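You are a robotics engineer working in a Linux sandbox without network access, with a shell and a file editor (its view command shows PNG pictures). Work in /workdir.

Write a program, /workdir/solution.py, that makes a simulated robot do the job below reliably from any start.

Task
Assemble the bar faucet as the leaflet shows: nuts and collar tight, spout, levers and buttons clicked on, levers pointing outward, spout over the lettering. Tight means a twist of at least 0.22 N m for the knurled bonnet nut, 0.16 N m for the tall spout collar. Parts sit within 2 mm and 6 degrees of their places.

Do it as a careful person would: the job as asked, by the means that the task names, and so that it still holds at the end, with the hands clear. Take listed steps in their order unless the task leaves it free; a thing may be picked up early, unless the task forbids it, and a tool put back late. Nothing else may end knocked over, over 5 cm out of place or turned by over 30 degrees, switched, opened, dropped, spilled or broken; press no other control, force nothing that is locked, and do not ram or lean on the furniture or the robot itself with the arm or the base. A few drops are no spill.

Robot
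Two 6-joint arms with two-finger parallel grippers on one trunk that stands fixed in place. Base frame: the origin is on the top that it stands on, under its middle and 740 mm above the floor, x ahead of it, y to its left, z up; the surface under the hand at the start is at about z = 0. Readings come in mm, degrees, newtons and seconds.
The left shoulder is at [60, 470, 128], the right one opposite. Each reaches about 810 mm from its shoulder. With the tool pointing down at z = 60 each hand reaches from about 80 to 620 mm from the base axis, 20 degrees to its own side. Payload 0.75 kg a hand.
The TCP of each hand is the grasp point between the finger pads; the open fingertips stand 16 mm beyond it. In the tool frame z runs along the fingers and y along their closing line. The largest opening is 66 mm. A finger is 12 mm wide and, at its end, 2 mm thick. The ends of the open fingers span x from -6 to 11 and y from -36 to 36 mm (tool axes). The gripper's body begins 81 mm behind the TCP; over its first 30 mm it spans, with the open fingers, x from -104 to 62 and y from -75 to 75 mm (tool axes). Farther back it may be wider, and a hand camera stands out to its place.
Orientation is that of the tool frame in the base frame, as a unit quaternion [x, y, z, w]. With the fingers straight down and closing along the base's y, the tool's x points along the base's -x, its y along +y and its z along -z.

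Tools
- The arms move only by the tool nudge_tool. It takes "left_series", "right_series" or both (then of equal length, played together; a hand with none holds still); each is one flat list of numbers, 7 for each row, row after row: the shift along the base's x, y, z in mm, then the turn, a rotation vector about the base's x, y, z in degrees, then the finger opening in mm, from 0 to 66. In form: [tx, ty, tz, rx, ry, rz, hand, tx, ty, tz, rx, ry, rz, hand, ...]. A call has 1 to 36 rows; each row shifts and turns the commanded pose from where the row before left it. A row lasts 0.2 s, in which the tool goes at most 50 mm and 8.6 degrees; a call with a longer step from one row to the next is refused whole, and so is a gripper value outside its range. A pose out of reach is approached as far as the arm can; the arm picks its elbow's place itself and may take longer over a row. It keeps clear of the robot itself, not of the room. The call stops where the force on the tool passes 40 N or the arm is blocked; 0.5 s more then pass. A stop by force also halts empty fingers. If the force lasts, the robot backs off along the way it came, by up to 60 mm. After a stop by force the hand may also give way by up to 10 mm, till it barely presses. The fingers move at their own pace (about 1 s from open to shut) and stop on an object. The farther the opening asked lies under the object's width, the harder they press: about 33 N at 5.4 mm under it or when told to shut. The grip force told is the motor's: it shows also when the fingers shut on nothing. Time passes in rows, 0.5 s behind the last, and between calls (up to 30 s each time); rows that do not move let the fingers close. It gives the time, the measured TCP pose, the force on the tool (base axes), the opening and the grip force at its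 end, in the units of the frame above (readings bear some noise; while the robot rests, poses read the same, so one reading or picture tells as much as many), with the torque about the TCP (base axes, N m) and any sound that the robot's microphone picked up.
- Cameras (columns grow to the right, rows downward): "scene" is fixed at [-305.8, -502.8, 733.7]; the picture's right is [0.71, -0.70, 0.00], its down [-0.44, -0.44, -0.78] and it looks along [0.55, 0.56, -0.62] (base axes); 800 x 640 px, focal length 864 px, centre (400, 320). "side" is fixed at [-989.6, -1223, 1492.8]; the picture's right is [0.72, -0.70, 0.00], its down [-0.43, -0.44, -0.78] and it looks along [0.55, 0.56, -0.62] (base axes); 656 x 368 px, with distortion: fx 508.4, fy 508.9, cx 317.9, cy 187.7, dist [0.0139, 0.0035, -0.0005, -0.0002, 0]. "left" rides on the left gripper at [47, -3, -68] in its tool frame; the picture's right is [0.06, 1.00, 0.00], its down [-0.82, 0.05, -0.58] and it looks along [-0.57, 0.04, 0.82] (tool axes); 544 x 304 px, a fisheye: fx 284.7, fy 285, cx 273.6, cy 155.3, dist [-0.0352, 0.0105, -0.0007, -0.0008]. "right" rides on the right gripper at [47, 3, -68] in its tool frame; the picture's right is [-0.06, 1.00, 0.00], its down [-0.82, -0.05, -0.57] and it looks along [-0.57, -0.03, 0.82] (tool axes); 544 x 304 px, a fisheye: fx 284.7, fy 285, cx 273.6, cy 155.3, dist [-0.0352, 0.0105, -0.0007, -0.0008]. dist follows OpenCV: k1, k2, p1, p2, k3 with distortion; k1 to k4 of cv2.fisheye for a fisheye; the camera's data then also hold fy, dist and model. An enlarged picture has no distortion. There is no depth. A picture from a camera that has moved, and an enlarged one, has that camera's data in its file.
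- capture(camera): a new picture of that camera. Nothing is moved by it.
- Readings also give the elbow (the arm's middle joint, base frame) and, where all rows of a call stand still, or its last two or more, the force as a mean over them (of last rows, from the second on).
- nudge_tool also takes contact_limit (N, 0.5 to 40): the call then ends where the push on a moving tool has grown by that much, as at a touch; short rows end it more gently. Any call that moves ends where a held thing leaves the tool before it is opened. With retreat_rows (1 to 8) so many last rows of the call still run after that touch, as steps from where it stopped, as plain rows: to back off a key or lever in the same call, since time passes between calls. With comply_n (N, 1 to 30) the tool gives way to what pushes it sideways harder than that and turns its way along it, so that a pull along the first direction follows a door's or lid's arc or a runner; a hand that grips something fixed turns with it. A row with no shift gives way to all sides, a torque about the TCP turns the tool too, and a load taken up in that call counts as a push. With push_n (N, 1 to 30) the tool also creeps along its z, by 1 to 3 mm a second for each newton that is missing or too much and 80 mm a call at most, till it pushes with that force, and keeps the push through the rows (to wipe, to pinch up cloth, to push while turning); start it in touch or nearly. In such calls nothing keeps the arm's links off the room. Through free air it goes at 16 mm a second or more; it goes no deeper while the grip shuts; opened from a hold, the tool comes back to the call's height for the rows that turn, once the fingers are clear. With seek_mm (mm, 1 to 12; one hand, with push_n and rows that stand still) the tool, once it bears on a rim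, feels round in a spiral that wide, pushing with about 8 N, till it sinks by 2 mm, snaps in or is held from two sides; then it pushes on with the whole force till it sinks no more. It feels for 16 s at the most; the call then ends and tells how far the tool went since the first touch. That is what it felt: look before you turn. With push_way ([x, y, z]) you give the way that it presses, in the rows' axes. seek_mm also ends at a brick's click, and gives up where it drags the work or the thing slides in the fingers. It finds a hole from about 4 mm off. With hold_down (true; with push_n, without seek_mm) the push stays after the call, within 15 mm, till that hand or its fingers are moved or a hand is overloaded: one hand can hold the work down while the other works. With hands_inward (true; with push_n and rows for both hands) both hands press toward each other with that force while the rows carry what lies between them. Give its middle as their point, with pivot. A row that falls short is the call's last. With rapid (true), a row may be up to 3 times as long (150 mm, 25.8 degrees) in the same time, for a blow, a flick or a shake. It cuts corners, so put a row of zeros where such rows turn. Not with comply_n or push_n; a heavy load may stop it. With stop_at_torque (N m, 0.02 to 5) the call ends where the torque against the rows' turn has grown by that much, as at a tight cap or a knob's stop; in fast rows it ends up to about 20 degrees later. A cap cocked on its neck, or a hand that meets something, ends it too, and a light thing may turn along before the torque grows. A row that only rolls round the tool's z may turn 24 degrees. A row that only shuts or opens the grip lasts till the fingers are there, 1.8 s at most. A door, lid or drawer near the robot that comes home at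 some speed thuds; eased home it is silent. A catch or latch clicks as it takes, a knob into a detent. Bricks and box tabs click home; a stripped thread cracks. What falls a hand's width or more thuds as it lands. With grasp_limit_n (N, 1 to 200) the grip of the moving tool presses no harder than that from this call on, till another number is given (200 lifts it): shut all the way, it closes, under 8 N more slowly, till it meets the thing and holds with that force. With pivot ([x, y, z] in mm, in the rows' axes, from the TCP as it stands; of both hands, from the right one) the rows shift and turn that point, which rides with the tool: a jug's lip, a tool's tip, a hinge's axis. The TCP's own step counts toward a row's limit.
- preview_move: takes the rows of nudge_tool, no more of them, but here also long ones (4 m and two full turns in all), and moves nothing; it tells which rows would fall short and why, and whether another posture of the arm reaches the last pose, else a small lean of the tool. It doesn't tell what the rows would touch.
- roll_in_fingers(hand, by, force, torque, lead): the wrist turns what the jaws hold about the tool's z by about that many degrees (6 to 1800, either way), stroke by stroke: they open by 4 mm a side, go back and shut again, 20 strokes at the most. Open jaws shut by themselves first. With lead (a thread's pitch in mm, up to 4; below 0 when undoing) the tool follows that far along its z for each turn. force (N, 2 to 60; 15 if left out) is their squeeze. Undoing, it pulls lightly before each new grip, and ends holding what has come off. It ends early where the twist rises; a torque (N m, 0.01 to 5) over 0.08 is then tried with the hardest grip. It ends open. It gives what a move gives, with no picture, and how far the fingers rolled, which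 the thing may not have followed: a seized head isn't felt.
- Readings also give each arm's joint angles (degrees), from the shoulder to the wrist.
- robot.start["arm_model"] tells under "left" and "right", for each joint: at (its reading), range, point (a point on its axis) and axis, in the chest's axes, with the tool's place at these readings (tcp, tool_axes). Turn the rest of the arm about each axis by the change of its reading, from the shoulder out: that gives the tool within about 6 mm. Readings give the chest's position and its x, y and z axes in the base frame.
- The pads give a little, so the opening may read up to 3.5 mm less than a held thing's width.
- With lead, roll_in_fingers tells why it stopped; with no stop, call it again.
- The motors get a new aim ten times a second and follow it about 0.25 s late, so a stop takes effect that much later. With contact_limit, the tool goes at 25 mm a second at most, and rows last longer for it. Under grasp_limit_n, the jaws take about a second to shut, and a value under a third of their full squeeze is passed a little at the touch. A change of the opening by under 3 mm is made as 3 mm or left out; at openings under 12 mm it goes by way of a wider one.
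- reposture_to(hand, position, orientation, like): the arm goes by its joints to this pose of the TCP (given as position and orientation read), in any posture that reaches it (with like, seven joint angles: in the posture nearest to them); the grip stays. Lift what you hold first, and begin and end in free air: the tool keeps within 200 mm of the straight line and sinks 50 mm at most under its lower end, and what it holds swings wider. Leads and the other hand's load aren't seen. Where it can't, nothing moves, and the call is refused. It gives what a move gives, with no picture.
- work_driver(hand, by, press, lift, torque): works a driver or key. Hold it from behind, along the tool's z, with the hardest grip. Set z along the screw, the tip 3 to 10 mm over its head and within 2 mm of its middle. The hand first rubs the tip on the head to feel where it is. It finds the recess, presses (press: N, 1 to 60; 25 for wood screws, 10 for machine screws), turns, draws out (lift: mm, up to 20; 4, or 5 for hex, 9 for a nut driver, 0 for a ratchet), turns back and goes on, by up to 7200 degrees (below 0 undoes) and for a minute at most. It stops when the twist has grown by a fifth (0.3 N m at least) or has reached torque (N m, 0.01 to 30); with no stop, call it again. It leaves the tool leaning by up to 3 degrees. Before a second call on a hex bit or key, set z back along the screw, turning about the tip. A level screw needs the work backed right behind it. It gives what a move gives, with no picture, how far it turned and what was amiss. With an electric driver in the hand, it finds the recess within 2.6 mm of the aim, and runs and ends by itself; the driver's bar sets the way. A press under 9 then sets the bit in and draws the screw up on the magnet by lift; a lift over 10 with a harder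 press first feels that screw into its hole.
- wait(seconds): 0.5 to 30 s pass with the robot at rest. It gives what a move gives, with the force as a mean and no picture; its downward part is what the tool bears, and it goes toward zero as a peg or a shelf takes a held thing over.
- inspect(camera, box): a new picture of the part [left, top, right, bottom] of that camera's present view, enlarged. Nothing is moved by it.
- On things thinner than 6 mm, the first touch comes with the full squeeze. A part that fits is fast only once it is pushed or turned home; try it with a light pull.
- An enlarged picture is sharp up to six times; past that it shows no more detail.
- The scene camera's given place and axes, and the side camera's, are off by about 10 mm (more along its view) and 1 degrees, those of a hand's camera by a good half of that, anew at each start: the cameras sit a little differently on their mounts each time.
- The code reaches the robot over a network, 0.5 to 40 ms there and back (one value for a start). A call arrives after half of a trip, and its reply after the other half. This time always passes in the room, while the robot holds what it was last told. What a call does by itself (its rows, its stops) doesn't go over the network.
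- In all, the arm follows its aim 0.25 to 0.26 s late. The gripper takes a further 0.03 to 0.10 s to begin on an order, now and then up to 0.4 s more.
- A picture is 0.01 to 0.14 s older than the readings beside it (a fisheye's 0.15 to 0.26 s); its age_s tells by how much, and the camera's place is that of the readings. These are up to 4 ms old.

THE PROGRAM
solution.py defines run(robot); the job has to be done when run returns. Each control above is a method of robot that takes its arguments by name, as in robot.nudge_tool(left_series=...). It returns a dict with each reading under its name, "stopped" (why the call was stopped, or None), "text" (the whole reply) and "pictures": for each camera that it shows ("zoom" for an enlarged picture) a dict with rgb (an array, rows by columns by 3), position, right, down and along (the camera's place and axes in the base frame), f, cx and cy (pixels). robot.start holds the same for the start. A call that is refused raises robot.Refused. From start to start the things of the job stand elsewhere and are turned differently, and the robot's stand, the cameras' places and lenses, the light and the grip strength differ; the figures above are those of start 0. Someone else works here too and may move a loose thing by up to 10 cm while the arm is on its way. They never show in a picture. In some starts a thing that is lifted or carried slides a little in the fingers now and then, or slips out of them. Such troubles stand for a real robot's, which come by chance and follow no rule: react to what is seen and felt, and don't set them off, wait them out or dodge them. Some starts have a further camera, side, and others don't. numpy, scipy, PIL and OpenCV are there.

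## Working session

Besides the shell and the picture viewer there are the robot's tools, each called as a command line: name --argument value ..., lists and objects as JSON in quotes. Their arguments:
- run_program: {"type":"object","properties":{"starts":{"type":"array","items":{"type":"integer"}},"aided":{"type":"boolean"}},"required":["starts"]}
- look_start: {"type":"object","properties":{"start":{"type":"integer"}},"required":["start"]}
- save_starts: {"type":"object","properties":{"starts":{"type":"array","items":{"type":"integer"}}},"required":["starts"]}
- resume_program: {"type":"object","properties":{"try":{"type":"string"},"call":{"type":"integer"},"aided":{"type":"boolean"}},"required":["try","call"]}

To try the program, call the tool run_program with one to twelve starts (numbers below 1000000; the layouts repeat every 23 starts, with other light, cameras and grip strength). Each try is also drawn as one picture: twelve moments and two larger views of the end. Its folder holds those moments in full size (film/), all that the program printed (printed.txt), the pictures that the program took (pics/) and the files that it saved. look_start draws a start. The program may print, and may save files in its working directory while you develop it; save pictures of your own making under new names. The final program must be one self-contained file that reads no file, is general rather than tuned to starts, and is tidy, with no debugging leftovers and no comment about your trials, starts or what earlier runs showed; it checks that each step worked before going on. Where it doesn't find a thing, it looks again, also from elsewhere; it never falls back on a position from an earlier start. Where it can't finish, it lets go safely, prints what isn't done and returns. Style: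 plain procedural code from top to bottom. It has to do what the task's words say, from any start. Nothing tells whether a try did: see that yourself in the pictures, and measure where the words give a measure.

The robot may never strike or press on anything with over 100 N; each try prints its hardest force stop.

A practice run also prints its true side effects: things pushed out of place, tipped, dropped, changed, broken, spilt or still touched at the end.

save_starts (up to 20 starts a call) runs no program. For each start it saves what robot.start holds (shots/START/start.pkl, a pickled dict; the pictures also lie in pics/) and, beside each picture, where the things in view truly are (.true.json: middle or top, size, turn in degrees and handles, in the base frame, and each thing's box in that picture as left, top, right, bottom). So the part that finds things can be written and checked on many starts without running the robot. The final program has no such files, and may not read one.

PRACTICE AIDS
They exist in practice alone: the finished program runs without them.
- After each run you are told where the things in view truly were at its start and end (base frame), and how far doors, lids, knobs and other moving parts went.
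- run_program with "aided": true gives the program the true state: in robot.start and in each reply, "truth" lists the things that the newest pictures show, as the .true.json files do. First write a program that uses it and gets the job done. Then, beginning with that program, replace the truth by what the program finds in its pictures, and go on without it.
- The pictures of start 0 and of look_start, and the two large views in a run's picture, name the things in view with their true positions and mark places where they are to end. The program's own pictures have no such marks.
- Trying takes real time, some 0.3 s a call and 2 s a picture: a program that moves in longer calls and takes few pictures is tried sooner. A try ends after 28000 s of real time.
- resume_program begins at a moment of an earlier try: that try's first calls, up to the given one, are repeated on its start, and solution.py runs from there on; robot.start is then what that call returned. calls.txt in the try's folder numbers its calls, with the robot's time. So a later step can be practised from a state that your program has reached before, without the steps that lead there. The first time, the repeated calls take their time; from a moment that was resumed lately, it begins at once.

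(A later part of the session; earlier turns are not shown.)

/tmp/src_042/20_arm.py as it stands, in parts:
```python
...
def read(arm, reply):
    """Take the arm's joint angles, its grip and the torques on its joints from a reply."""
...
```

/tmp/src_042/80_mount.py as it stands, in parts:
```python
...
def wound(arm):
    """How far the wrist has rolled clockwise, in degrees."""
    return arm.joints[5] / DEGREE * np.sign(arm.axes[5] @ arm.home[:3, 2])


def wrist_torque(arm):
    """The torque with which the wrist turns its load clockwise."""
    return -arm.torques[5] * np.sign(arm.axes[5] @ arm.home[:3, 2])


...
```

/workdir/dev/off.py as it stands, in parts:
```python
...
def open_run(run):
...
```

run_program --starts '[230,231,232,233,234,235,236,237,238,239,240,241]'

```text
start 230: the program ran to its end; ended at 1479 s after 977 calls; force stops 0; side effects: none; picture: runs/042_start230/film.png
truly, at the start (base frame, mm): brass tap body middle [248.0, 7.0, 36.0], turned -88.0 degrees; chrome deck cover middle [385.0, 316.0, 18.0], turned 154.0 degrees; seat seal middle [196.0, 167.0, 15.0], turned 162.0 degrees; seat seal middle [324.0, 412.0, 5.0], turned 70.0 degrees; seat seal middle [429.0, 202.0, 5.0], turned 35.0 degrees; valve cartridge middle [263.0, 319.0, 33.0], turned -92.0 degrees; valve cartridge middle [151.0, -26.0, 23.0], turned 173.0 degrees; knurled bonnet nut middle [394.0, 91.0, 16.0], turned -113.0 degrees; knurled bonnet nut middle [290.0, -369.0, 21.0], turned 11.0 degrees; tall spout collar middle [325.0, -207.0, 28.0], turned 54.0 degrees; red banded lever middle [260.0, -202.0, 24.0], turned -90.0 degrees; blue banded lever middle [193.0, -230.0, 24.0], turned -5.0 degrees; index button middle [380.0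, -165.0, 16.0], turned -90.0 degrees; index button middle [380.0, -225.0, 16.0], turned -90.0 degrees; gooseneck spout middle [325.0, -310.0, 100.0], turned -90.0 degrees; spout parts board middle [285.0, -240.0, 27.0], turned -90.0 degrees
truly, at the end (base frame, mm): brass tap body middle [247.0, 9.0, 36.0], turned -88.0 degrees; chrome deck cover middle [248.0, 8.0, 44.0], turned 92.0 degrees; seat seal middle [245.0, 59.0, 51.0], turned 151.0 degrees; valve cartridge middle [245.0, 59.0, 80.0], turned -132.0 degrees; valve cartridge middle [249.0, -42.0, 80.0], turned -140.0 degrees; knurled bonnet nut middle [245.0, 59.0, 70.0], turned -172.0 degrees; knurled bonnet nut middle [249.0, -42.0, 70.0], turned 156.0 degrees; tall spout collar middle [247.0, 9.0, 76.0], turned 35.0 degrees; red banded lever middle [244.0, 84.0, 101.0], turned -88.0 degrees; blue banded lever middle [250.0, -67.0, 101.0], turned -87.0 degrees; index button middle [245.0, 59.0, 116.0], turned -126.0 degrees; index button middle [249.0, -42.0, 116.0], turned -67.0 degrees; gooseneck spout middle [206.0, 8.0, 146.0], turned -90.0 degrees; spout parts board middle [285.0, -240.0, 27.0], turned -90.0 degrees; valve parts board middle [272.0, 274.0, 5.0], turned -92.0 degrees; leaflet middle [568.0, -3.0, 133.0], turned -91.0 degrees
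The faucet is assembled.

start 231: the program ran to its end; ended at 1609 s after 1043 calls; force stops 0; side effects: none; picture: runs/042_start231/film.png
truly, at the start (base frame, mm): brass tap body middle [330.0, -1.0, 36.0], turned -88.0 degrees; chrome deck cover middle [370.0, 246.0, 18.0], turned 180.0 degrees; seat seal middle [206.0, 30.0, 5.0], turned 147.0 degrees; seat seal middle [163.0, 113.0, 5.0], turned -106.0 degrees; seat seal middle [219.0, 141.0, 10.0], turned 35.0 degrees; valve cartridge middle [320.0, 307.0, 33.0], turned -88.0 degrees; valve cartridge middle [197.0, 231.0, 23.0], turned 9.0 degrees; knurled bonnet nut middle [172.0, -284.0, 16.0], turned 8.0 degrees; knurled bonnet nut middle [479.0, -336.0, 16.0], turned 156.0 degrees; tall spout collar middle [211.0, -47.0, 18.0], turned 13.0 degrees; red banded lever middle [310.0, -202.0, 24.0], turned -90.0 degrees; blue banded lever middle [163.0, -136.0, 14.0], turned -160.0 degrees; index button middle [430.0, -165.0, 16.0], turned -90.0 degrees; index button middle [430.0, -225.0, 16.0], turned -90.0 degrees; gooseneck spout middle [375.0, -310.0, 100.0], turned -90.0 degrees; spout parts board middle [335.0, -240.0, 27.0], turned -90.0 degrees
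truly, at the end (base frame, mm): brass tap body middle [328.0, -3.0, 36.0], turned -88.0 degrees; chrome deck cover middle [328.0, -3.0, 44.0], turned 91.0 degrees; seat seal middle [327.0, -3.0, 51.0], turned 134.0 degrees; seat seal middle [329.0, -53.0, 51.0], turned -70.0 degrees; seat seal middle [326.0, 48.0, 51.0], turned 150.0 degrees; valve cartridge middle [326.0, 48.0, 80.0], turned -116.0 degrees; valve cartridge middle [329.0, -54.0, 80.0], turned 26.0 degrees; knurled bonnet nut middle [326.0, 48.0, 70.0], turned -17.0 degrees; knurled bonnet nut middle [329.0, -54.0, 70.0], turned -90.0 degrees; tall spout collar middle [328.0, -3.0, 76.0], turned 82.0 degrees; red banded lever middle [325.0, 73.0, 101.0], turned -88.0 degrees; blue banded lever middle [329.0, -78.0, 101.0], turned -89.0 degrees; index button middle [326.0, 48.0, 116.0], turned -43.0 degrees; index button middle [329.0, -54.0, 116.0], turned -59.0 degrees; gooseneck spout middle [286.0, -4.0, 146.0], turned -89.0 degrees; valve parts board middle [332.0, 263.0, 5.0], turned -88.0 degrees
Trouble: the cover is no longer there
Trouble: the nut slipped out of the fingers
Trouble: the lever is no longer there
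The faucet is assembled.

start 232: the program ran to its end; ended at 1407 s after 927 calls; force stops 0; side effects: none; picture: runs/042_start232/film.png
truly, at the start (base frame, mm): brass tap body middle [275.0, -40.0, 36.0], turned -90.0 degrees; chrome deck cover middle [112.0, 312.0, 8.0], turned -114.0 degrees; seat seal middle [173.0, 56.0, 5.0], turned -59.0 degrees; seat seal middle [366.0, 9.0, 5.0], turned -154.0 degrees; seat seal middle [205.0, 381.0, 5.0], turned -103.0 degrees; valve cartridge middle [275.0, 255.0, 33.0], turned -90.0 degrees; valve cartridge middle [365.0, 79.0, 23.0], turned 113.0 degrees; knurled bonnet nut middle [409.0, -87.0, 16.0], turned -84.0 degrees; knurled bonnet nut middle [230.0, -431.0, 16.0], turned -109.0 degrees; tall spout collar middle [66.0, -298.0, 18.0], turned -33.0 degrees; red banded lever middle [260.0, -252.0, 24.0], turned -90.0 degrees; blue banded lever middle [97.0, -197.0, 14.0], turned -142.0 degrees; index button middle [380.0, -215.0, 16.0], turned -90.0 degrees; index button middle [380.0, -275.0, 16.0], turned -90.0 degrees; gooseneck spout middle [325.0, -360.0, 100.0], turned -90.0 degrees; spout parts board middle [285.0, -290.0, 27.0], turned -90.0 degrees
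truly, at the end (base frame, mm): brass tap body middle [274.0, -41.0, 36.0], turned -90.0 degrees; chrome deck cover middle [274.0, -42.0, 44.0], turned 90.0 degrees; seat seal middle [274.0, -41.0, 51.0], turned -87.0 degrees; seat seal middle [273.0, -92.0, 51.0], turned 0.0 degrees; valve cartridge middle [274.0, 10.0, 80.0], turned -106.0 degrees; valve cartridge middle [274.0, -92.0, 80.0], turned 52.0 degrees; knurled bonnet nut middle [274.0, 10.0, 70.0], turned -95.0 degrees; knurled bonnet nut middle [273.0, -92.0, 70.0], turned -45.0 degrees; tall spout collar middle [274.0, -41.0, 76.0], turned 68.0 degrees; red banded lever middle [275.0, 34.0, 101.0], turned -92.0 degrees; blue banded lever middle [273.0, -117.0, 101.0], turned -90.0 degrees; index button middle [274.0, 10.0, 116.0], turned -80.0 degrees; index button middle [273.0, -92.0, 116.0], turned -65.0 degrees; gooseneck spout middle [232.0, -42.0, 146.0], turned -89.0 degrees; spout parts board middle [285.0, -290.0, 27.0], turned -90.0 degrees; valve parts board middle [285.0, 210.0, 5.0], turned -90.0 degrees
Trouble: the seal is no longer there
The faucet is assembled.

start 233: the program ran to its end; ended at 1433 s after 965 calls; force stops 1, the hardest at 40 N; side effects: none; picture: runs/042_start233/film.png
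truly, at the start (base frame, mm): brass tap body middle [307.0, 2.0, 36.0], turned -90.0 degrees; chrome deck cover middle [476.0, 299.0, 17.0], turned -165.0 degrees; seat seal middle [319.0, 453.0, 5.0], turned -104.0 degrees; seat seal middle [336.0, 125.0, 5.0], turned -64.0 degrees; seat seal middle [174.0, 137.0, 5.0], turned -140.0 degrees; valve cartridge middle [335.0, 301.0, 33.0], turned -88.0 degrees; valve cartridge middle [189.0, 183.0, 23.0], turned 129.0 degrees; knurled bonnet nut middle [253.0, -408.0, 16.0], turned 57.0 degrees; knurled bonnet nut middle [517.0, -249.0, 16.0], turned 47.0 degrees; tall spout collar middle [172.0, -251.0, 18.0], turned -53.0 degrees; red banded lever middle [310.0, -202.0, 24.0], turned -90.0 degrees; blue banded lever middle [166.0, -366.0, 14.0], turned -148.0 degrees; index button middle [430.0, -165.0, 16.0], turned -90.0 degrees; index button middle [430.0, -225.0, 16.0], turned -90.0 degrees; gooseneck spout middle [375.0, -310.0, 100.0], turned -90.0 degrees; spout parts board middle [335.0, -240.0, 27.0], turned -90.0 degrees
truly, at the end (base frame, mm): brass tap body middle [304.0, 3.0, 36.0], turned -89.0 degrees; chrome deck cover middle [303.0, 3.0, 44.0], turned -89.0 degrees; seat seal middle [305.0, -48.0, 51.0], turned 154.0 degrees; valve cartridge middle [302.0, 54.0, 80.0], turned -116.0 degrees; knurled bonnet nut middle [305.0, -48.0, 70.0], turned 121.0 degrees; knurled bonnet nut middle [303.0, 54.0, 70.0], turned 82.0 degrees; tall spout collar middle [304.0, 3.0, 76.0], turned -81.0 degrees; red banded lever middle [302.0, 79.0, 101.0], turned -88.0 degrees; blue banded lever middle [305.0, -72.0, 101.0], turned -89.0 degrees; index button middle [303.0, 54.0, 116.0], turned -43.0 degrees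; index button middle [305.0, -48.0, 116.0], turned -76.0 degrees; gooseneck spout middle [262.0, 2.0, 146.0], turned -89.0 degrees; valve parts board middle [347.0, 256.0, 5.0], turned -88.0 degrees; spout parts board middle [334.0, -240.0, 27.0], turned -90.0 degrees; leaflet middle [594.0, 27.0, 133.0], turned -90.0 degrees
The faucet is assembled.

start 234: the program ran to its end; ended at 1640 s after 1075 calls; force stops 0; side effects: none; picture: runs/042_start234/film.png
truly, at the start (base frame, mm): brass tap body middle [321.0, 10.0, 36.0], turned -92.0 degrees; chrome deck cover middle [490.0, 291.0, 15.0], turned -21.0 degrees; seat seal middle [175.0, 429.0, 5.0], turned 40.0 degrees; seat seal middle [212.0, 1.0, 5.0], turned 53.0 degrees; seat seal middle [278.0, 378.0, 9.0], turned -145.0 degrees; valve cartridge middle [325.0, 305.0, 33.0], turned -90.0 degrees; valve cartridge middle [398.0, 154.0, 33.0], turned 80.0 degrees; knurled bonnet nut middle [329.0, -371.0, 16.0], turned 30.0 degrees; knurled bonnet nut middle [213.0, -68.0, 16.0], turned -81.0 degrees; tall spout collar middle [232.0, -382.0, 18.0], turned -175.0 degrees; red banded lever middle [310.0, -202.0, 24.0], turned -90.0 degrees; blue banded lever middle [452.0, 47.0, 14.0], turned -118.0 degrees; index button middle [430.0, -165.0, 16.0], turned -90.0 degrees; index button middle [430.0, -225.0, 16.0], turned -90.0 degrees; gooseneck spout middle [375.0, -310.0, 100.0], turned -90.0 degrees; spout parts board middle [335.0, -240.0, 27.0], turned -90.0 degrees
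truly, at the end (base frame, mm): brass tap body middle [320.0, 10.0, 36.0], turned -92.0 degrees; chrome deck cover middle [320.0, 10.0, 44.0], turned -93.0 degrees; seat seal middle [322.0, 60.0, 51.0], turned 55.0 degrees; valve cartridge middle [318.0, -41.0, 80.0], turned -137.0 degrees; valve cartridge middle [322.0, 61.0, 80.0], turned 47.0 degrees; knurled bonnet nut middle [318.0, -41.0, 70.0], turned -148.0 degrees; knurled bonnet nut middle [322.0, 61.0, 70.0], turned 9.0 degrees; tall spout collar middle [320.0, 10.0, 76.0], turned 76.0 degrees; red banded lever middle [323.0, 85.0, 101.0], turned -92.0 degrees; blue banded lever middle [317.0, -66.0, 101.0], turned -93.0 degrees; index button middle [322.0, 61.0, 116.0], turned 12.0 degrees; index button middle [318.0, -41.0, 116.0], turned -57.0 degrees; gooseneck spout middle [279.0, 12.0, 146.0], turned -94.0 degrees; valve parts board middle [335.0, 260.0, 5.0], turned -90.0 degrees; spout parts board middle [334.0, -240.0, 27.0], turned -90.0 degrees
Trouble: there is no room to mount the cover as it is held
Trouble: the fingers cannot get at the nut
Trouble: the button does not go on
The faucet is assembled.

start 235: the program ran to its end; ended at 1388 s after 909 calls; force stops 0; side effects: none; picture: runs/042_start235/film.png
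truly, at the start (base frame, mm): brass tap body middle [289.0, -30.0, 36.0], turned -94.0 degrees; chrome deck cover middle [408.0, 286.0, 18.0], turned 12.0 degrees; seat seal middle [39.0, 163.0, 5.0], turned -63.0 degrees; seat seal middle [363.0, 205.0, 15.0], turned -74.0 degrees; seat seal middle [96.0, 144.0, 5.0], turned -64.0 degrees; valve cartridge middle [281.0, 260.0, 33.0], turned -89.0 degrees; valve cartridge middle [133.0, 319.0, 23.0], turned -15.0 degrees; knurled bonnet nut middle [173.0, -247.0, 26.0], turned -49.0 degrees; knurled bonnet nut middle [141.0, -186.0, 21.0], turned 172.0 degrees; tall spout collar middle [458.0, -302.0, 18.0], turned 89.0 degrees; red banded lever middle [260.0, -252.0, 24.0], turned -90.0 degrees; blue banded lever middle [460.0, -380.0, 14.0], turned -32.0 degrees; index button middle [380.0, -215.0, 16.0], turned -90.0 degrees; index button middle [380.0, -275.0, 16.0], turned -90.0 degrees; gooseneck spout middle [325.0, -360.0, 100.0], turned -90.0 degrees; valve parts board middle [292.0, 215.0, 5.0], turned -89.0 degrees
truly, at the end (base frame, mm): brass tap body middle [287.0, -29.0, 36.0], turned -93.0 degrees; chrome deck cover middle [287.0, -30.0, 44.0], turned -93.0 degrees; seat seal middle [284.0, -80.0, 51.0], turned -109.0 degrees; seat seal middle [289.0, 21.0, 51.0], turned -96.0 degrees; seat seal middle [286.0, -29.0, 51.0], turned -55.0 degrees; valve cartridge middle [289.0, 21.0, 80.0], turned -106.0 degrees; valve cartridge middle [284.0, -80.0, 80.0], turned 102.0 degrees; knurled bonnet nut middle [284.0, -80.0, 70.0], turned -62.0 degrees; knurled bonnet nut middle [289.0, 22.0, 70.0], turned -22.0 degrees; tall spout collar middle [287.0, -29.0, 76.0], turned -77.0 degrees; red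 banded lever middle [290.0, 46.0, 101.0], turned -92.0 degrees; blue banded lever middle [282.0, -105.0, 101.0], turned -93.0 degrees; index button middle [289.0, 22.0, 116.0], turned -108.0 degrees; index button middle [284.0, -80.0, 116.0], turned -62.0 degrees; gooseneck spout middle [245.0, -28.0, 146.0], turned -92.0 degrees; spout parts board middle [284.0, -290.0, 27.0], turned -90.0 degrees
The faucet is assembled.

start 236: the program ran to its end; ended at 1495 s after 966 calls; force stops 0; side effects: none; picture: runs/042_start236/film.png
truly, at the start (base frame, mm): brass tap body middle [303.0, -44.0, 36.0], turned -88.0 degrees; chrome deck cover middle [416.0, 236.0, 17.0], turned -158.0 degrees; seat seal middle [197.0, 168.0, 15.0], turned 180.0 degrees; seat seal middle [133.0, 218.0, 5.0], turned -170.0 degrees; seat seal middle [408.0, -96.0, 5.0], turned -15.0 degrees; valve cartridge middle [275.0, 255.0, 33.0], turned -90.0 degrees; valve cartridge middle [139.0, 164.0, 23.0], turned -161.0 degrees; knurled bonnet nut middle [125.0, -296.0, 16.0], turned 160.0 degrees; knurled bonnet nut middle [326.0, -427.0, 16.0], turned -153.0 degrees; tall spout collar middle [176.0, -154.0, 18.0], turned 121.0 degrees; red banded lever middle [260.0, -252.0, 24.0], turned -90.0 degrees; blue banded lever middle [455.0, -392.0, 14.0], turned -41.0 degrees; index button middle [380.0, -215.0, 16.0], turned -90.0 degrees; index button middle [380.0, -275.0, 16.0], turned -90.0 degrees; gooseneck spout middle [325.0, -360.0, 100.0], turned -90.0 degrees; valve parts board middle [285.0, 210.0, 5.0], turned -90.0 degrees
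truly, at the end (base frame, mm): brass tap body middle [299.0, -46.0, 36.0], turned -89.0 degrees; chrome deck cover middle [299.0, -45.0, 44.0], turned 91.0 degrees; seat seal middle [298.0, 5.0, 51.0], turned 166.0 degrees; seat seal middle [300.0, -97.0, 51.0], turned -178.0 degrees; valve cartridge middle [298.0, 5.0, 80.0], turned -104.0 degrees; valve cartridge middle [300.0, -97.0, 80.0], turned -174.0 degrees; knurled bonnet nut middle [298.0, 5.0, 70.0], turned 180.0 degrees; knurled bonnet nut middle [300.0, -97.0, 70.0], turned -58.0 degrees; tall spout collar middle [299.0, -46.0, 76.0], turned -81.0 degrees; red banded lever middle [298.0, 29.0, 101.0], turned -89.0 degrees; blue banded lever middle [300.0, -122.0, 101.0], turned -89.0 degrees; index button middle [298.0, 5.0, 116.0], turned -64.0 degrees; index button middle [300.0, -97.0, 116.0], turned -59.0 degrees; gooseneck spout middle [258.0, -48.0, 146.0], turned -87.0 degrees; spout parts board middle [285.0, -290.0, 27.0], turned -90.0 degrees; valve parts board middle [285.0, 210.0, 5.0], turned -90.0 degrees
The faucet is assembled.

start 237: the program ran to its end; ended at 1473 s after 964 calls; force stops 0; side effects: none; picture: runs/042_start237/film.png
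truly, at the start (base frame, mm): brass tap body middle [261.0, -42.0, 36.0], turned -92.0 degrees; chrome deck cover middle [370.0, 276.0, 18.0], turned 98.0 degrees; seat seal middle [141.0, 46.0, 5.0], turned 112.0 degrees; seat seal middle [434.0, -41.0, 5.0], turned 103.0 degrees; seat seal middle [105.0, 144.0, 5.0], turned 26.0 degrees; valve cartridge middle [299.0, 275.0, 33.0], turned -94.0 degrees; valve cartridge middle [256.0, 295.0, 33.0], turned -11.0 degrees; knurled bonnet nut middle [255.0, 131.0, 26.0], turned 147.0 degrees; knurled bonnet nut middle [417.0, -142.0, 16.0], turned 106.0 degrees; tall spout collar middle [231.0, -457.0, 18.0], turned -47.0 degrees; red banded lever middle [260.0, -252.0, 24.0], turned -90.0 degrees; blue banded lever middle [98.0, -310.0, 14.0], turned -136.0 degrees; index button middle [380.0, -215.0, 16.0], turned -90.0 degrees; index button middle [380.0, -275.0, 16.0], turned -90.0 degrees; gooseneck spout middle [325.0, -360.0, 100.0], turned -90.0 degrees; valve parts board middle [306.0, 229.0, 5.0], turned -94.0 degrees
truly, at the end (base frame, mm): brass tap body middle [260.0, -42.0, 36.0], turned -92.0 degrees; chrome deck cover middle [260.0, -43.0, 44.0], turned 88.0 degrees; seat seal middle [260.0, -42.0, 51.0], turned 119.0 degrees; seat seal middle [258.0, -93.0, 51.0], turned 42.0 degrees; seat seal middle [261.0, 8.0, 51.0], turned 58.0 degrees; valve cartridge middle [262.0, 8.0, 80.0], turned -113.0 degrees; valve cartridge middle [258.0, -93.0, 80.0], turned 17.0 degrees; knurled bonnet nut middle [261.0, 9.0, 70.0], turned 133.0 degrees; knurled bonnet nut middle [258.0, -93.0, 70.0], turned 107.0 degrees; tall spout collar middle [260.0, -42.0, 76.0], turned 66.0 degrees; red banded lever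 middle [262.0, 33.0, 101.0], turned -93.0 degrees; blue banded lever middle [257.0, -118.0, 101.0], turned -92.0 degrees; index button middle [261.0, 9.0, 116.0], turned -48.0 degrees; index button middle [258.0, -93.0, 116.0], turned -62.0 degrees; gooseneck spout middle [218.0, -43.0, 146.0], turned -89.0 degrees; spout parts board middle [285.0, -290.0, 27.0], turned -90.0 degrees
Trouble: the seal is no longer there
The faucet is assembled.

start 238: the program ran to its end; ended at 1635 s after 1132 calls; force stops 0; side effects: none; picture: runs/042_start238/film.png
truly, at the start (base frame, mm): brass tap body middle [274.0, -36.0, 36.0], turned -86.0 degrees; chrome deck cover middle [372.0, 298.0, 18.0], turned 92.0 degrees; seat seal middle [158.0, 138.0, 5.0], turned -68.0 degrees; seat seal middle [131.0, 259.0, 5.0], turned -31.0 degrees; seat seal middle [100.0, 150.0, 5.0], turned 52.0 degrees; valve cartridge middle [303.0, 252.0, 33.0], turned -90.0 degrees; valve cartridge middle [177.0, 259.0, 23.0], turned -66.0 degrees; knurled bonnet nut middle [188.0, -262.0, 26.0], turned -70.0 degrees; knurled bonnet nut middle [421.0, -123.0, 16.0], turned 134.0 degrees; tall spout collar middle [103.0, -292.0, 18.0], turned 135.0 degrees; red banded lever middle [265.0, -242.0, 24.0], turned -90.0 degrees; blue banded lever middle [271.0, -457.0, 14.0], turned -22.0 degrees; index button middle [385.0, -205.0, 16.0], turned -90.0 degrees; index button middle [385.0, -265.0, 16.0], turned -90.0 degrees; gooseneck spout middle [330.0, -350.0, 100.0], turned -90.0 degrees; valve parts board middle [313.0, 207.0, 5.0], turned -90.0 degrees
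truly, at the end (base frame, mm): brass tap body middle [271.0, -40.0, 36.0], turned -87.0 degrees; chrome deck cover middle [272.0, -40.0, 44.0], turned 93.0 degrees; seat seal middle [268.0, 11.0, 51.0], turned -48.0 degrees; seat seal middle [274.0, -91.0, 51.0], turned -42.0 degrees; seat seal middle [272.0, -40.0, 51.0], turned 124.0 degrees; valve cartridge middle [269.0, 11.0, 80.0], turned -118.0 degrees; valve cartridge middle [274.0, -91.0, 80.0], turned -48.0 degrees; knurled bonnet nut middle [274.0, -90.0, 70.0], turned -80.0 degrees; knurled bonnet nut middle [268.0, 11.0, 70.0], turned 125.0 degrees; tall spout collar middle [271.0, -40.0, 76.0], turned -66.0 degrees; red banded lever middle [267.0, 36.0, 101.0], turned -87.0 degrees; blue banded lever middle [276.0, -115.0, 101.0], turned -86.0 degrees; index button middle [268.0, 11.0, 116.0], turned -67.0 degrees; index button middle [274.0, -90.0, 116.0], turned -64.0 degrees; gooseneck spout middle [230.0, -42.0, 146.0], turned -87.0 degrees; spout parts board middle [289.0, -279.0, 27.0], turned -90.0 degrees
Trouble: the seal is no longer there
Trouble: the seal is no longer there
The faucet is assembled.

start 239: the program ran to its end; ended at 1586 s after 1056 calls; force stops 0; side effects: none; picture: runs/042_start239/film.png
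truly, at the start (base frame, mm): brass tap body middle [325.0, 10.0, 36.0], turned -90.0 degrees; chrome deck cover middle [446.0, 91.0, 14.0], turned -94.0 degrees; seat seal middle [504.0, 261.0, 5.0], turned 116.0 degrees; seat seal middle [89.0, 92.0, 5.0], turned -6.0 degrees; seat seal middle [230.0, 83.0, 5.0], turned -150.0 degrees; valve cartridge middle [325.0, 305.0, 33.0], turned -90.0 degrees; valve cartridge middle [169.0, 274.0, 23.0], turned -89.0 degrees; knurled bonnet nut middle [383.0, -373.0, 16.0], turned -146.0 degrees; knurled bonnet nut middle [492.0, -275.0, 16.0], turned 120.0 degrees; tall spout collar middle [290.0, -391.0, 18.0], turned -117.0 degrees; red banded lever middle [310.0, -202.0, 24.0], turned -90.0 degrees; blue banded lever middle [451.0, -47.0, 14.0], turned -36.0 degrees; index button middle [430.0, -165.0, 16.0], turned -90.0 degrees; index button middle [430.0, -225.0, 16.0], turned -90.0 degrees; gooseneck spout middle [375.0, -310.0, 100.0], turned -90.0 degrees; spout parts board middle [335.0, -240.0, 27.0], turned -90.0 degrees
truly, at the end (base frame, mm): brass tap body middle [322.0, 13.0, 36.0], turned -89.0 degrees; chrome deck cover middle [322.0, 13.0, 44.0], turned -89.0 degrees; seat seal middle [323.0, -38.0, 51.0], turned 61.0 degrees; seat seal middle [322.0, 13.0, 51.0], turned -36.0 degrees; seat seal middle [321.0, 64.0, 51.0], turned 152.0 degrees; valve cartridge middle [321.0, 64.0, 80.0], turned -108.0 degrees; valve cartridge middle [323.0, -38.0, 80.0], turned -133.0 degrees; knurled bonnet nut middle [323.0, -38.0, 70.0], turned -23.0 degrees; knurled bonnet nut middle [321.0, 63.0, 70.0], turned -174.0 degrees; tall spout collar middle [322.0, 13.0, 76.0], turned -66.0 degrees; red banded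 lever middle [320.0, 88.0, 101.0], turned -88.0 degrees; blue banded lever middle [323.0, -63.0, 101.0], turned -89.0 degrees; index button middle [321.0, 63.0, 116.0], turned -43.0 degrees; index button middle [323.0, -38.0, 116.0], turned -64.0 degrees; gooseneck spout middle [281.0, 11.0, 146.0], turned -88.0 degrees; valve parts board middle [335.0, 260.0, 5.0], turned -90.0 degrees
Trouble: the cartridge is no longer there
Trouble: the cartridge is no longer there
The faucet is assembled.

start 240: the program ran to its end; ended at 1420 s after 974 calls; force stops 0; side effects: none; picture: runs/042_start240/film.png
truly, at the start (base frame, mm): brass tap body middle [301.0, 6.0, 36.0], turned -83.0 degrees; chrome deck cover middle [429.0, 264.0, 18.0], turned 113.0 degrees; seat seal middle [453.0, 64.0, 5.0], turned -79.0 degrees; seat seal middle [292.0, 279.0, 15.0], turned -106.0 degrees; seat seal middle [364.0, 175.0, 15.0], turned 39.0 degrees; valve cartridge middle [322.0, 324.0, 33.0], turned -83.0 degrees; valve cartridge middle [413.0, -94.0, 23.0], turned -168.0 degrees; knurled bonnet nut middle [244.0, -400.0, 16.0], turned 153.0 degrees; knurled bonnet nut middle [175.0, -133.0, 16.0], turned 117.0 degrees; tall spout collar middle [166.0, -237.0, 18.0], turned -164.0 degrees; red banded lever middle [310.0, -202.0, 24.0], turned -90.0 degrees; blue banded lever middle [370.0, -208.0, 24.0], turned -90.0 degrees; index button middle [430.0, -165.0, 16.0], turned -90.0 degrees; index button middle [430.0, -225.0, 16.0], turned -90.0 degrees; gooseneck spout middle [375.0, -310.0, 100.0], turned -90.0 degrees; spout parts board middle [335.0, -240.0, 27.0], turned -90.0 degrees
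truly, at the end (base frame, mm): brass tap body middle [299.0, 8.0, 36.0], turned -83.0 degrees; chrome deck cover middle [300.0, 7.0, 44.0], turned 97.0 degrees; seat seal middle [299.0, 8.0, 51.0], turned -23.0 degrees; seat seal middle [306.0, -42.0, 51.0], turned 13.0 degrees; valve cartridge middle [305.0, -42.0, 80.0], turned -131.0 degrees; knurled bonnet nut middle [306.0, -42.0, 70.0], turned -138.0 degrees; knurled bonnet nut middle [293.0, 58.0, 70.0], turned 129.0 degrees; tall spout collar middle [299.0, 8.0, 76.0], turned -17.0 degrees; red banded lever middle [291.0, 83.0, 101.0], turned -85.0 degrees; blue banded lever middle [309.0, -67.0, 101.0], turned -82.0 degrees; index button middle [293.0, 58.0, 116.0], turned -7.0 degrees; index button middle [306.0, -42.0, 116.0], turned -53.0 degrees; gooseneck spout middle [258.0, 3.0, 146.0], turned -83.0 degrees; valve parts board middle [337.0, 280.0, 5.0], turned -83.0 degrees; spout parts board middle [335.0, -240.0, 27.0], turned -90.0 degrees
The faucet is assembled.

start 241: the program ran to its end; ended at 1468 s after 967 calls; force stops 0; side effects: none; picture: runs/042_start241/film.png
truly, at the start (base frame, mm): brass tap body middle [325.0, 10.0, 36.0], turned -90.0 degrees; chrome deck cover middle [433.0, 236.0, 18.0], turned -65.0 degrees; seat seal middle [241.0, 422.0, 5.0], turned 108.0 degrees; seat seal middle [445.0, 351.0, 15.0], turned 60.0 degrees; seat seal middle [463.0, 23.0, 5.0], turned -101.0 degrees; valve cartridge middle [325.0, 305.0, 33.0], turned -90.0 degrees; valve cartridge middle [418.0, 122.0, 23.0], turned 110.0 degrees; knurled bonnet nut middle [420.0, -386.0, 16.0], turned -118.0 degrees; knurled bonnet nut middle [224.0, -281.0, 26.0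], turned -176.0 degrees; tall spout collar middle [378.0, -236.0, 28.0], turned -19.0 degrees; red banded lever middle [310.0, -202.0, 24.0], turned -90.0 degrees; blue banded lever middle [272.0, -385.0, 11.0], turned -77.0 degrees; index button middle [430.0, -165.0, 16.0], turned -90.0 degrees; index button middle [430.0, -225.0, 16.0], turned -90.0 degrees; gooseneck spout middle [375.0, -310.0, 100.0], turned -90.0 degrees; valve parts board middle [335.0, 260.0, 5.0], turned -90.0 degrees
truly, at the end (base frame, mm): brass tap body middle [321.0, 8.0, 36.0], turned -91.0 degrees; chrome deck cover middle [321.0, 9.0, 44.0], turned -91.0 degrees; seat seal middle [321.0, 8.0, 51.0], turned -127.0 degrees; valve cartridge middle [322.0, 59.0, 80.0], turned -120.0 degrees; knurled bonnet nut middle [320.0, -43.0, 70.0], turned -27.0 degrees; knurled bonnet nut middle [322.0, 59.0, 70.0], turned -146.0 degrees; tall spout collar middle [321.0, 8.0, 76.0], turned 46.0 degrees; red banded lever middle [322.0, 84.0, 101.0], turned -91.0 degrees; blue banded lever middle [320.0, -67.0, 101.0], turned -90.0 degrees; index button middle [322.0, 59.0, 116.0], turned -45.0 degrees; index button middle [320.0, -43.0, 116.0], turned -66.0 degrees; gooseneck spout middle [280.0, 8.0, 146.0], turned -90.0 degrees; valve parts board middle [335.0, 260.0, 5.0], turned -90.0 degrees; spout parts board middle [336.0, -240.0, 27.0], turned -90.0 degrees
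The faucet is assembled.
```

View /workdir/runs/042_start234/film.png

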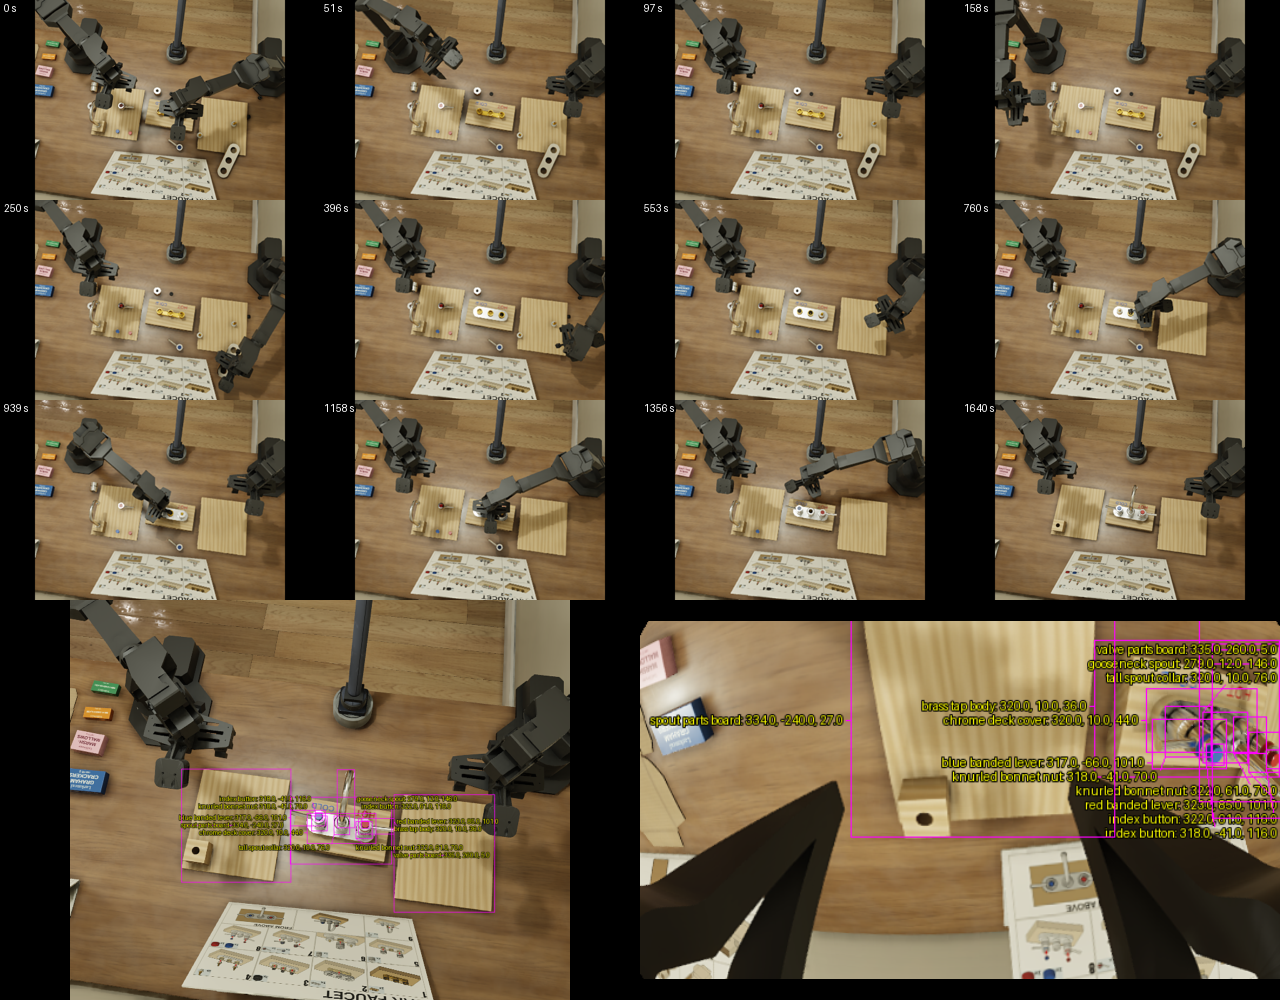

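```bash
cd /workdir; ls runs/042_start234; head -c 1500 runs/042_start234/calls.txt; echo; grep -n -i "limit" runs/042_start233/calls.txt | cut -c1-250 | head -5; ls runs/042_start234/pics | head -5
```

```text
calls.txt
film
film.png
pics
printed.txt
solution.py
1 2.0 s nudge_tool
2 4.1 s nudge_tool
3 4.2 s inspect
4 5.5 s capture
5 5.8 s inspect
6 8.1 s nudge_tool
7 8.1 s inspect
8 8.2 s inspect
9 11.4 s nudge_tool
10 11.5 s inspect
11 14.8 s nudge_tool
12 14.8 s inspect
13 17.8 s nudge_tool
14 17.8 s inspect
15 18.0 s inspect
16 20.9 s nudge_tool
17 20.9 s inspect
18 24.3 s nudge_tool
19 24.3 s inspect
20 27.6 s nudge_tool
21 27.7 s inspect
22 27.9 s inspect
23 31.9 s nudge_tool
24 32.0 s inspect
25 35.7 s nudge_tool
26 39.5 s nudge_tool
27 39.5 s inspect
28 39.6 s capture
29 39.9 s inspect
30 41.8 s nudge_tool
31 41.8 s inspect
32 42.0 s inspect
33 45.0 s nudge_tool
34 45.0 s inspect
35 48.1 s nudge_tool
36 48.1 s inspect
37 51.0 s nudge_tool
38 51.1 s inspect
39 51.2 s inspect
40 54.1 s nudge_tool
41 54.1 s inspect
42 57.5 s nudge_tool
43 57.5 s inspect
44 60.8 s nudge_tool
45 60.8 s inspect
46 61.0 s inspect
47 64.8 s nudge_tool
48 64.8 s inspect
49 68.3 s nudge_tool
50 75.2 s nudge_tool
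51 75.2 s capture
52 77.3 s nudge_tool
53 77.3 s capture
54 79.2 s nudge_tool
55 79.3 s capture
56 81.2 s nudge_tool
57 81.2 s capture
58 83.2 s nudge_tool
59 83.2 s capture
60 85.2 s nudge_tool
61 85.2 s capture
62 87.1 s nudge_tool
63 87.2 s capture
64 89.1 s nudge_tool
65 89.1 s capture
66 97.2 s nudge_tool
67 98.3 s nudge_tool
68 104.3 s nudge_tool
69 104.3 s capture
70 106.2 s nudge_tool
71 106.3 s capture
72 108.2 s nudge_tool
73 108.2 s capture
74 110.2 s nudge_tool
75 110.2 s capture
76 112.2 s nudge_tool
77 112.2 s capture
78 114.2 s nu
000_left.json
000_left.png
000_right.json
000_right.png
000_scene.json
```

```bash
cd /workdir; cat > dev/tq.py <<'E'
exec(open('dev/off.py').read())
res={'nut':[],'col':[]}
for d in sorted(glob.glob('runs/%s'%sys.argv[1])):
    D=open_run(os.path.basename(d)); job=D['job']; by={}
    for m in D['move']:
        if 'screw_down' in m['tag'] and 'stand_over' not in m['tag']:
            side='left' if 'left_series' in m['args'] else 'right'; a=job.arms[side=='right']; read(a,m['reply'])
            rows=np.reshape(m['args'][side+'_series'],(-1,7)); rot=-rows[:,5].sum()
            by.setdefault(m['tag'].split(':')[0],[]).append((rot,rows[0,6],wrist_torque(a),wound(a),m['reply']['stopped']))
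    for k,v in by.items():
        free=[t for r,o,t,w,s in v if o==0 and r>60 and not s]
        back=[t for r,o,t,w,s in v if o>0 and r<-60 and not s]
        peak=max(t for r,o,t,w,s in v)
        if free: res[k[:3]].append((peak,np.mean(free),np.max(free),np.mean(back) if back else np.nan))
for k,v in res.items():
    v=np.array(v); print(k,len(v),'peak min/med/max',np.percentile(v[:,0],[0,50,100]),'running mean',np.percentile(v[:,1],[0,50,100]),'empty back',np.nanpercentile(v[:,3],[0,50,100]),'peak-running(max)',np.percentile(v[:,0]-v[:,2],[0,5,50,100]))
E
python dev/tq.py "04[01]_*"
```

```text
nut 46 peak min/med/max [0.39 0.43 0.55] running mean [0.   0.07 0.14] empty back [-0.07 -0.03  0.01] peak-running(max) [0.27 0.28 0.34 0.44]
col 23 peak min/med/max [0.33 0.36 0.41] running mean [0.02 0.07 0.12] empty back [-0.05 -0.03 -0.  ] peak-running(max) [0.21 0.22 0.27 0.32]
```

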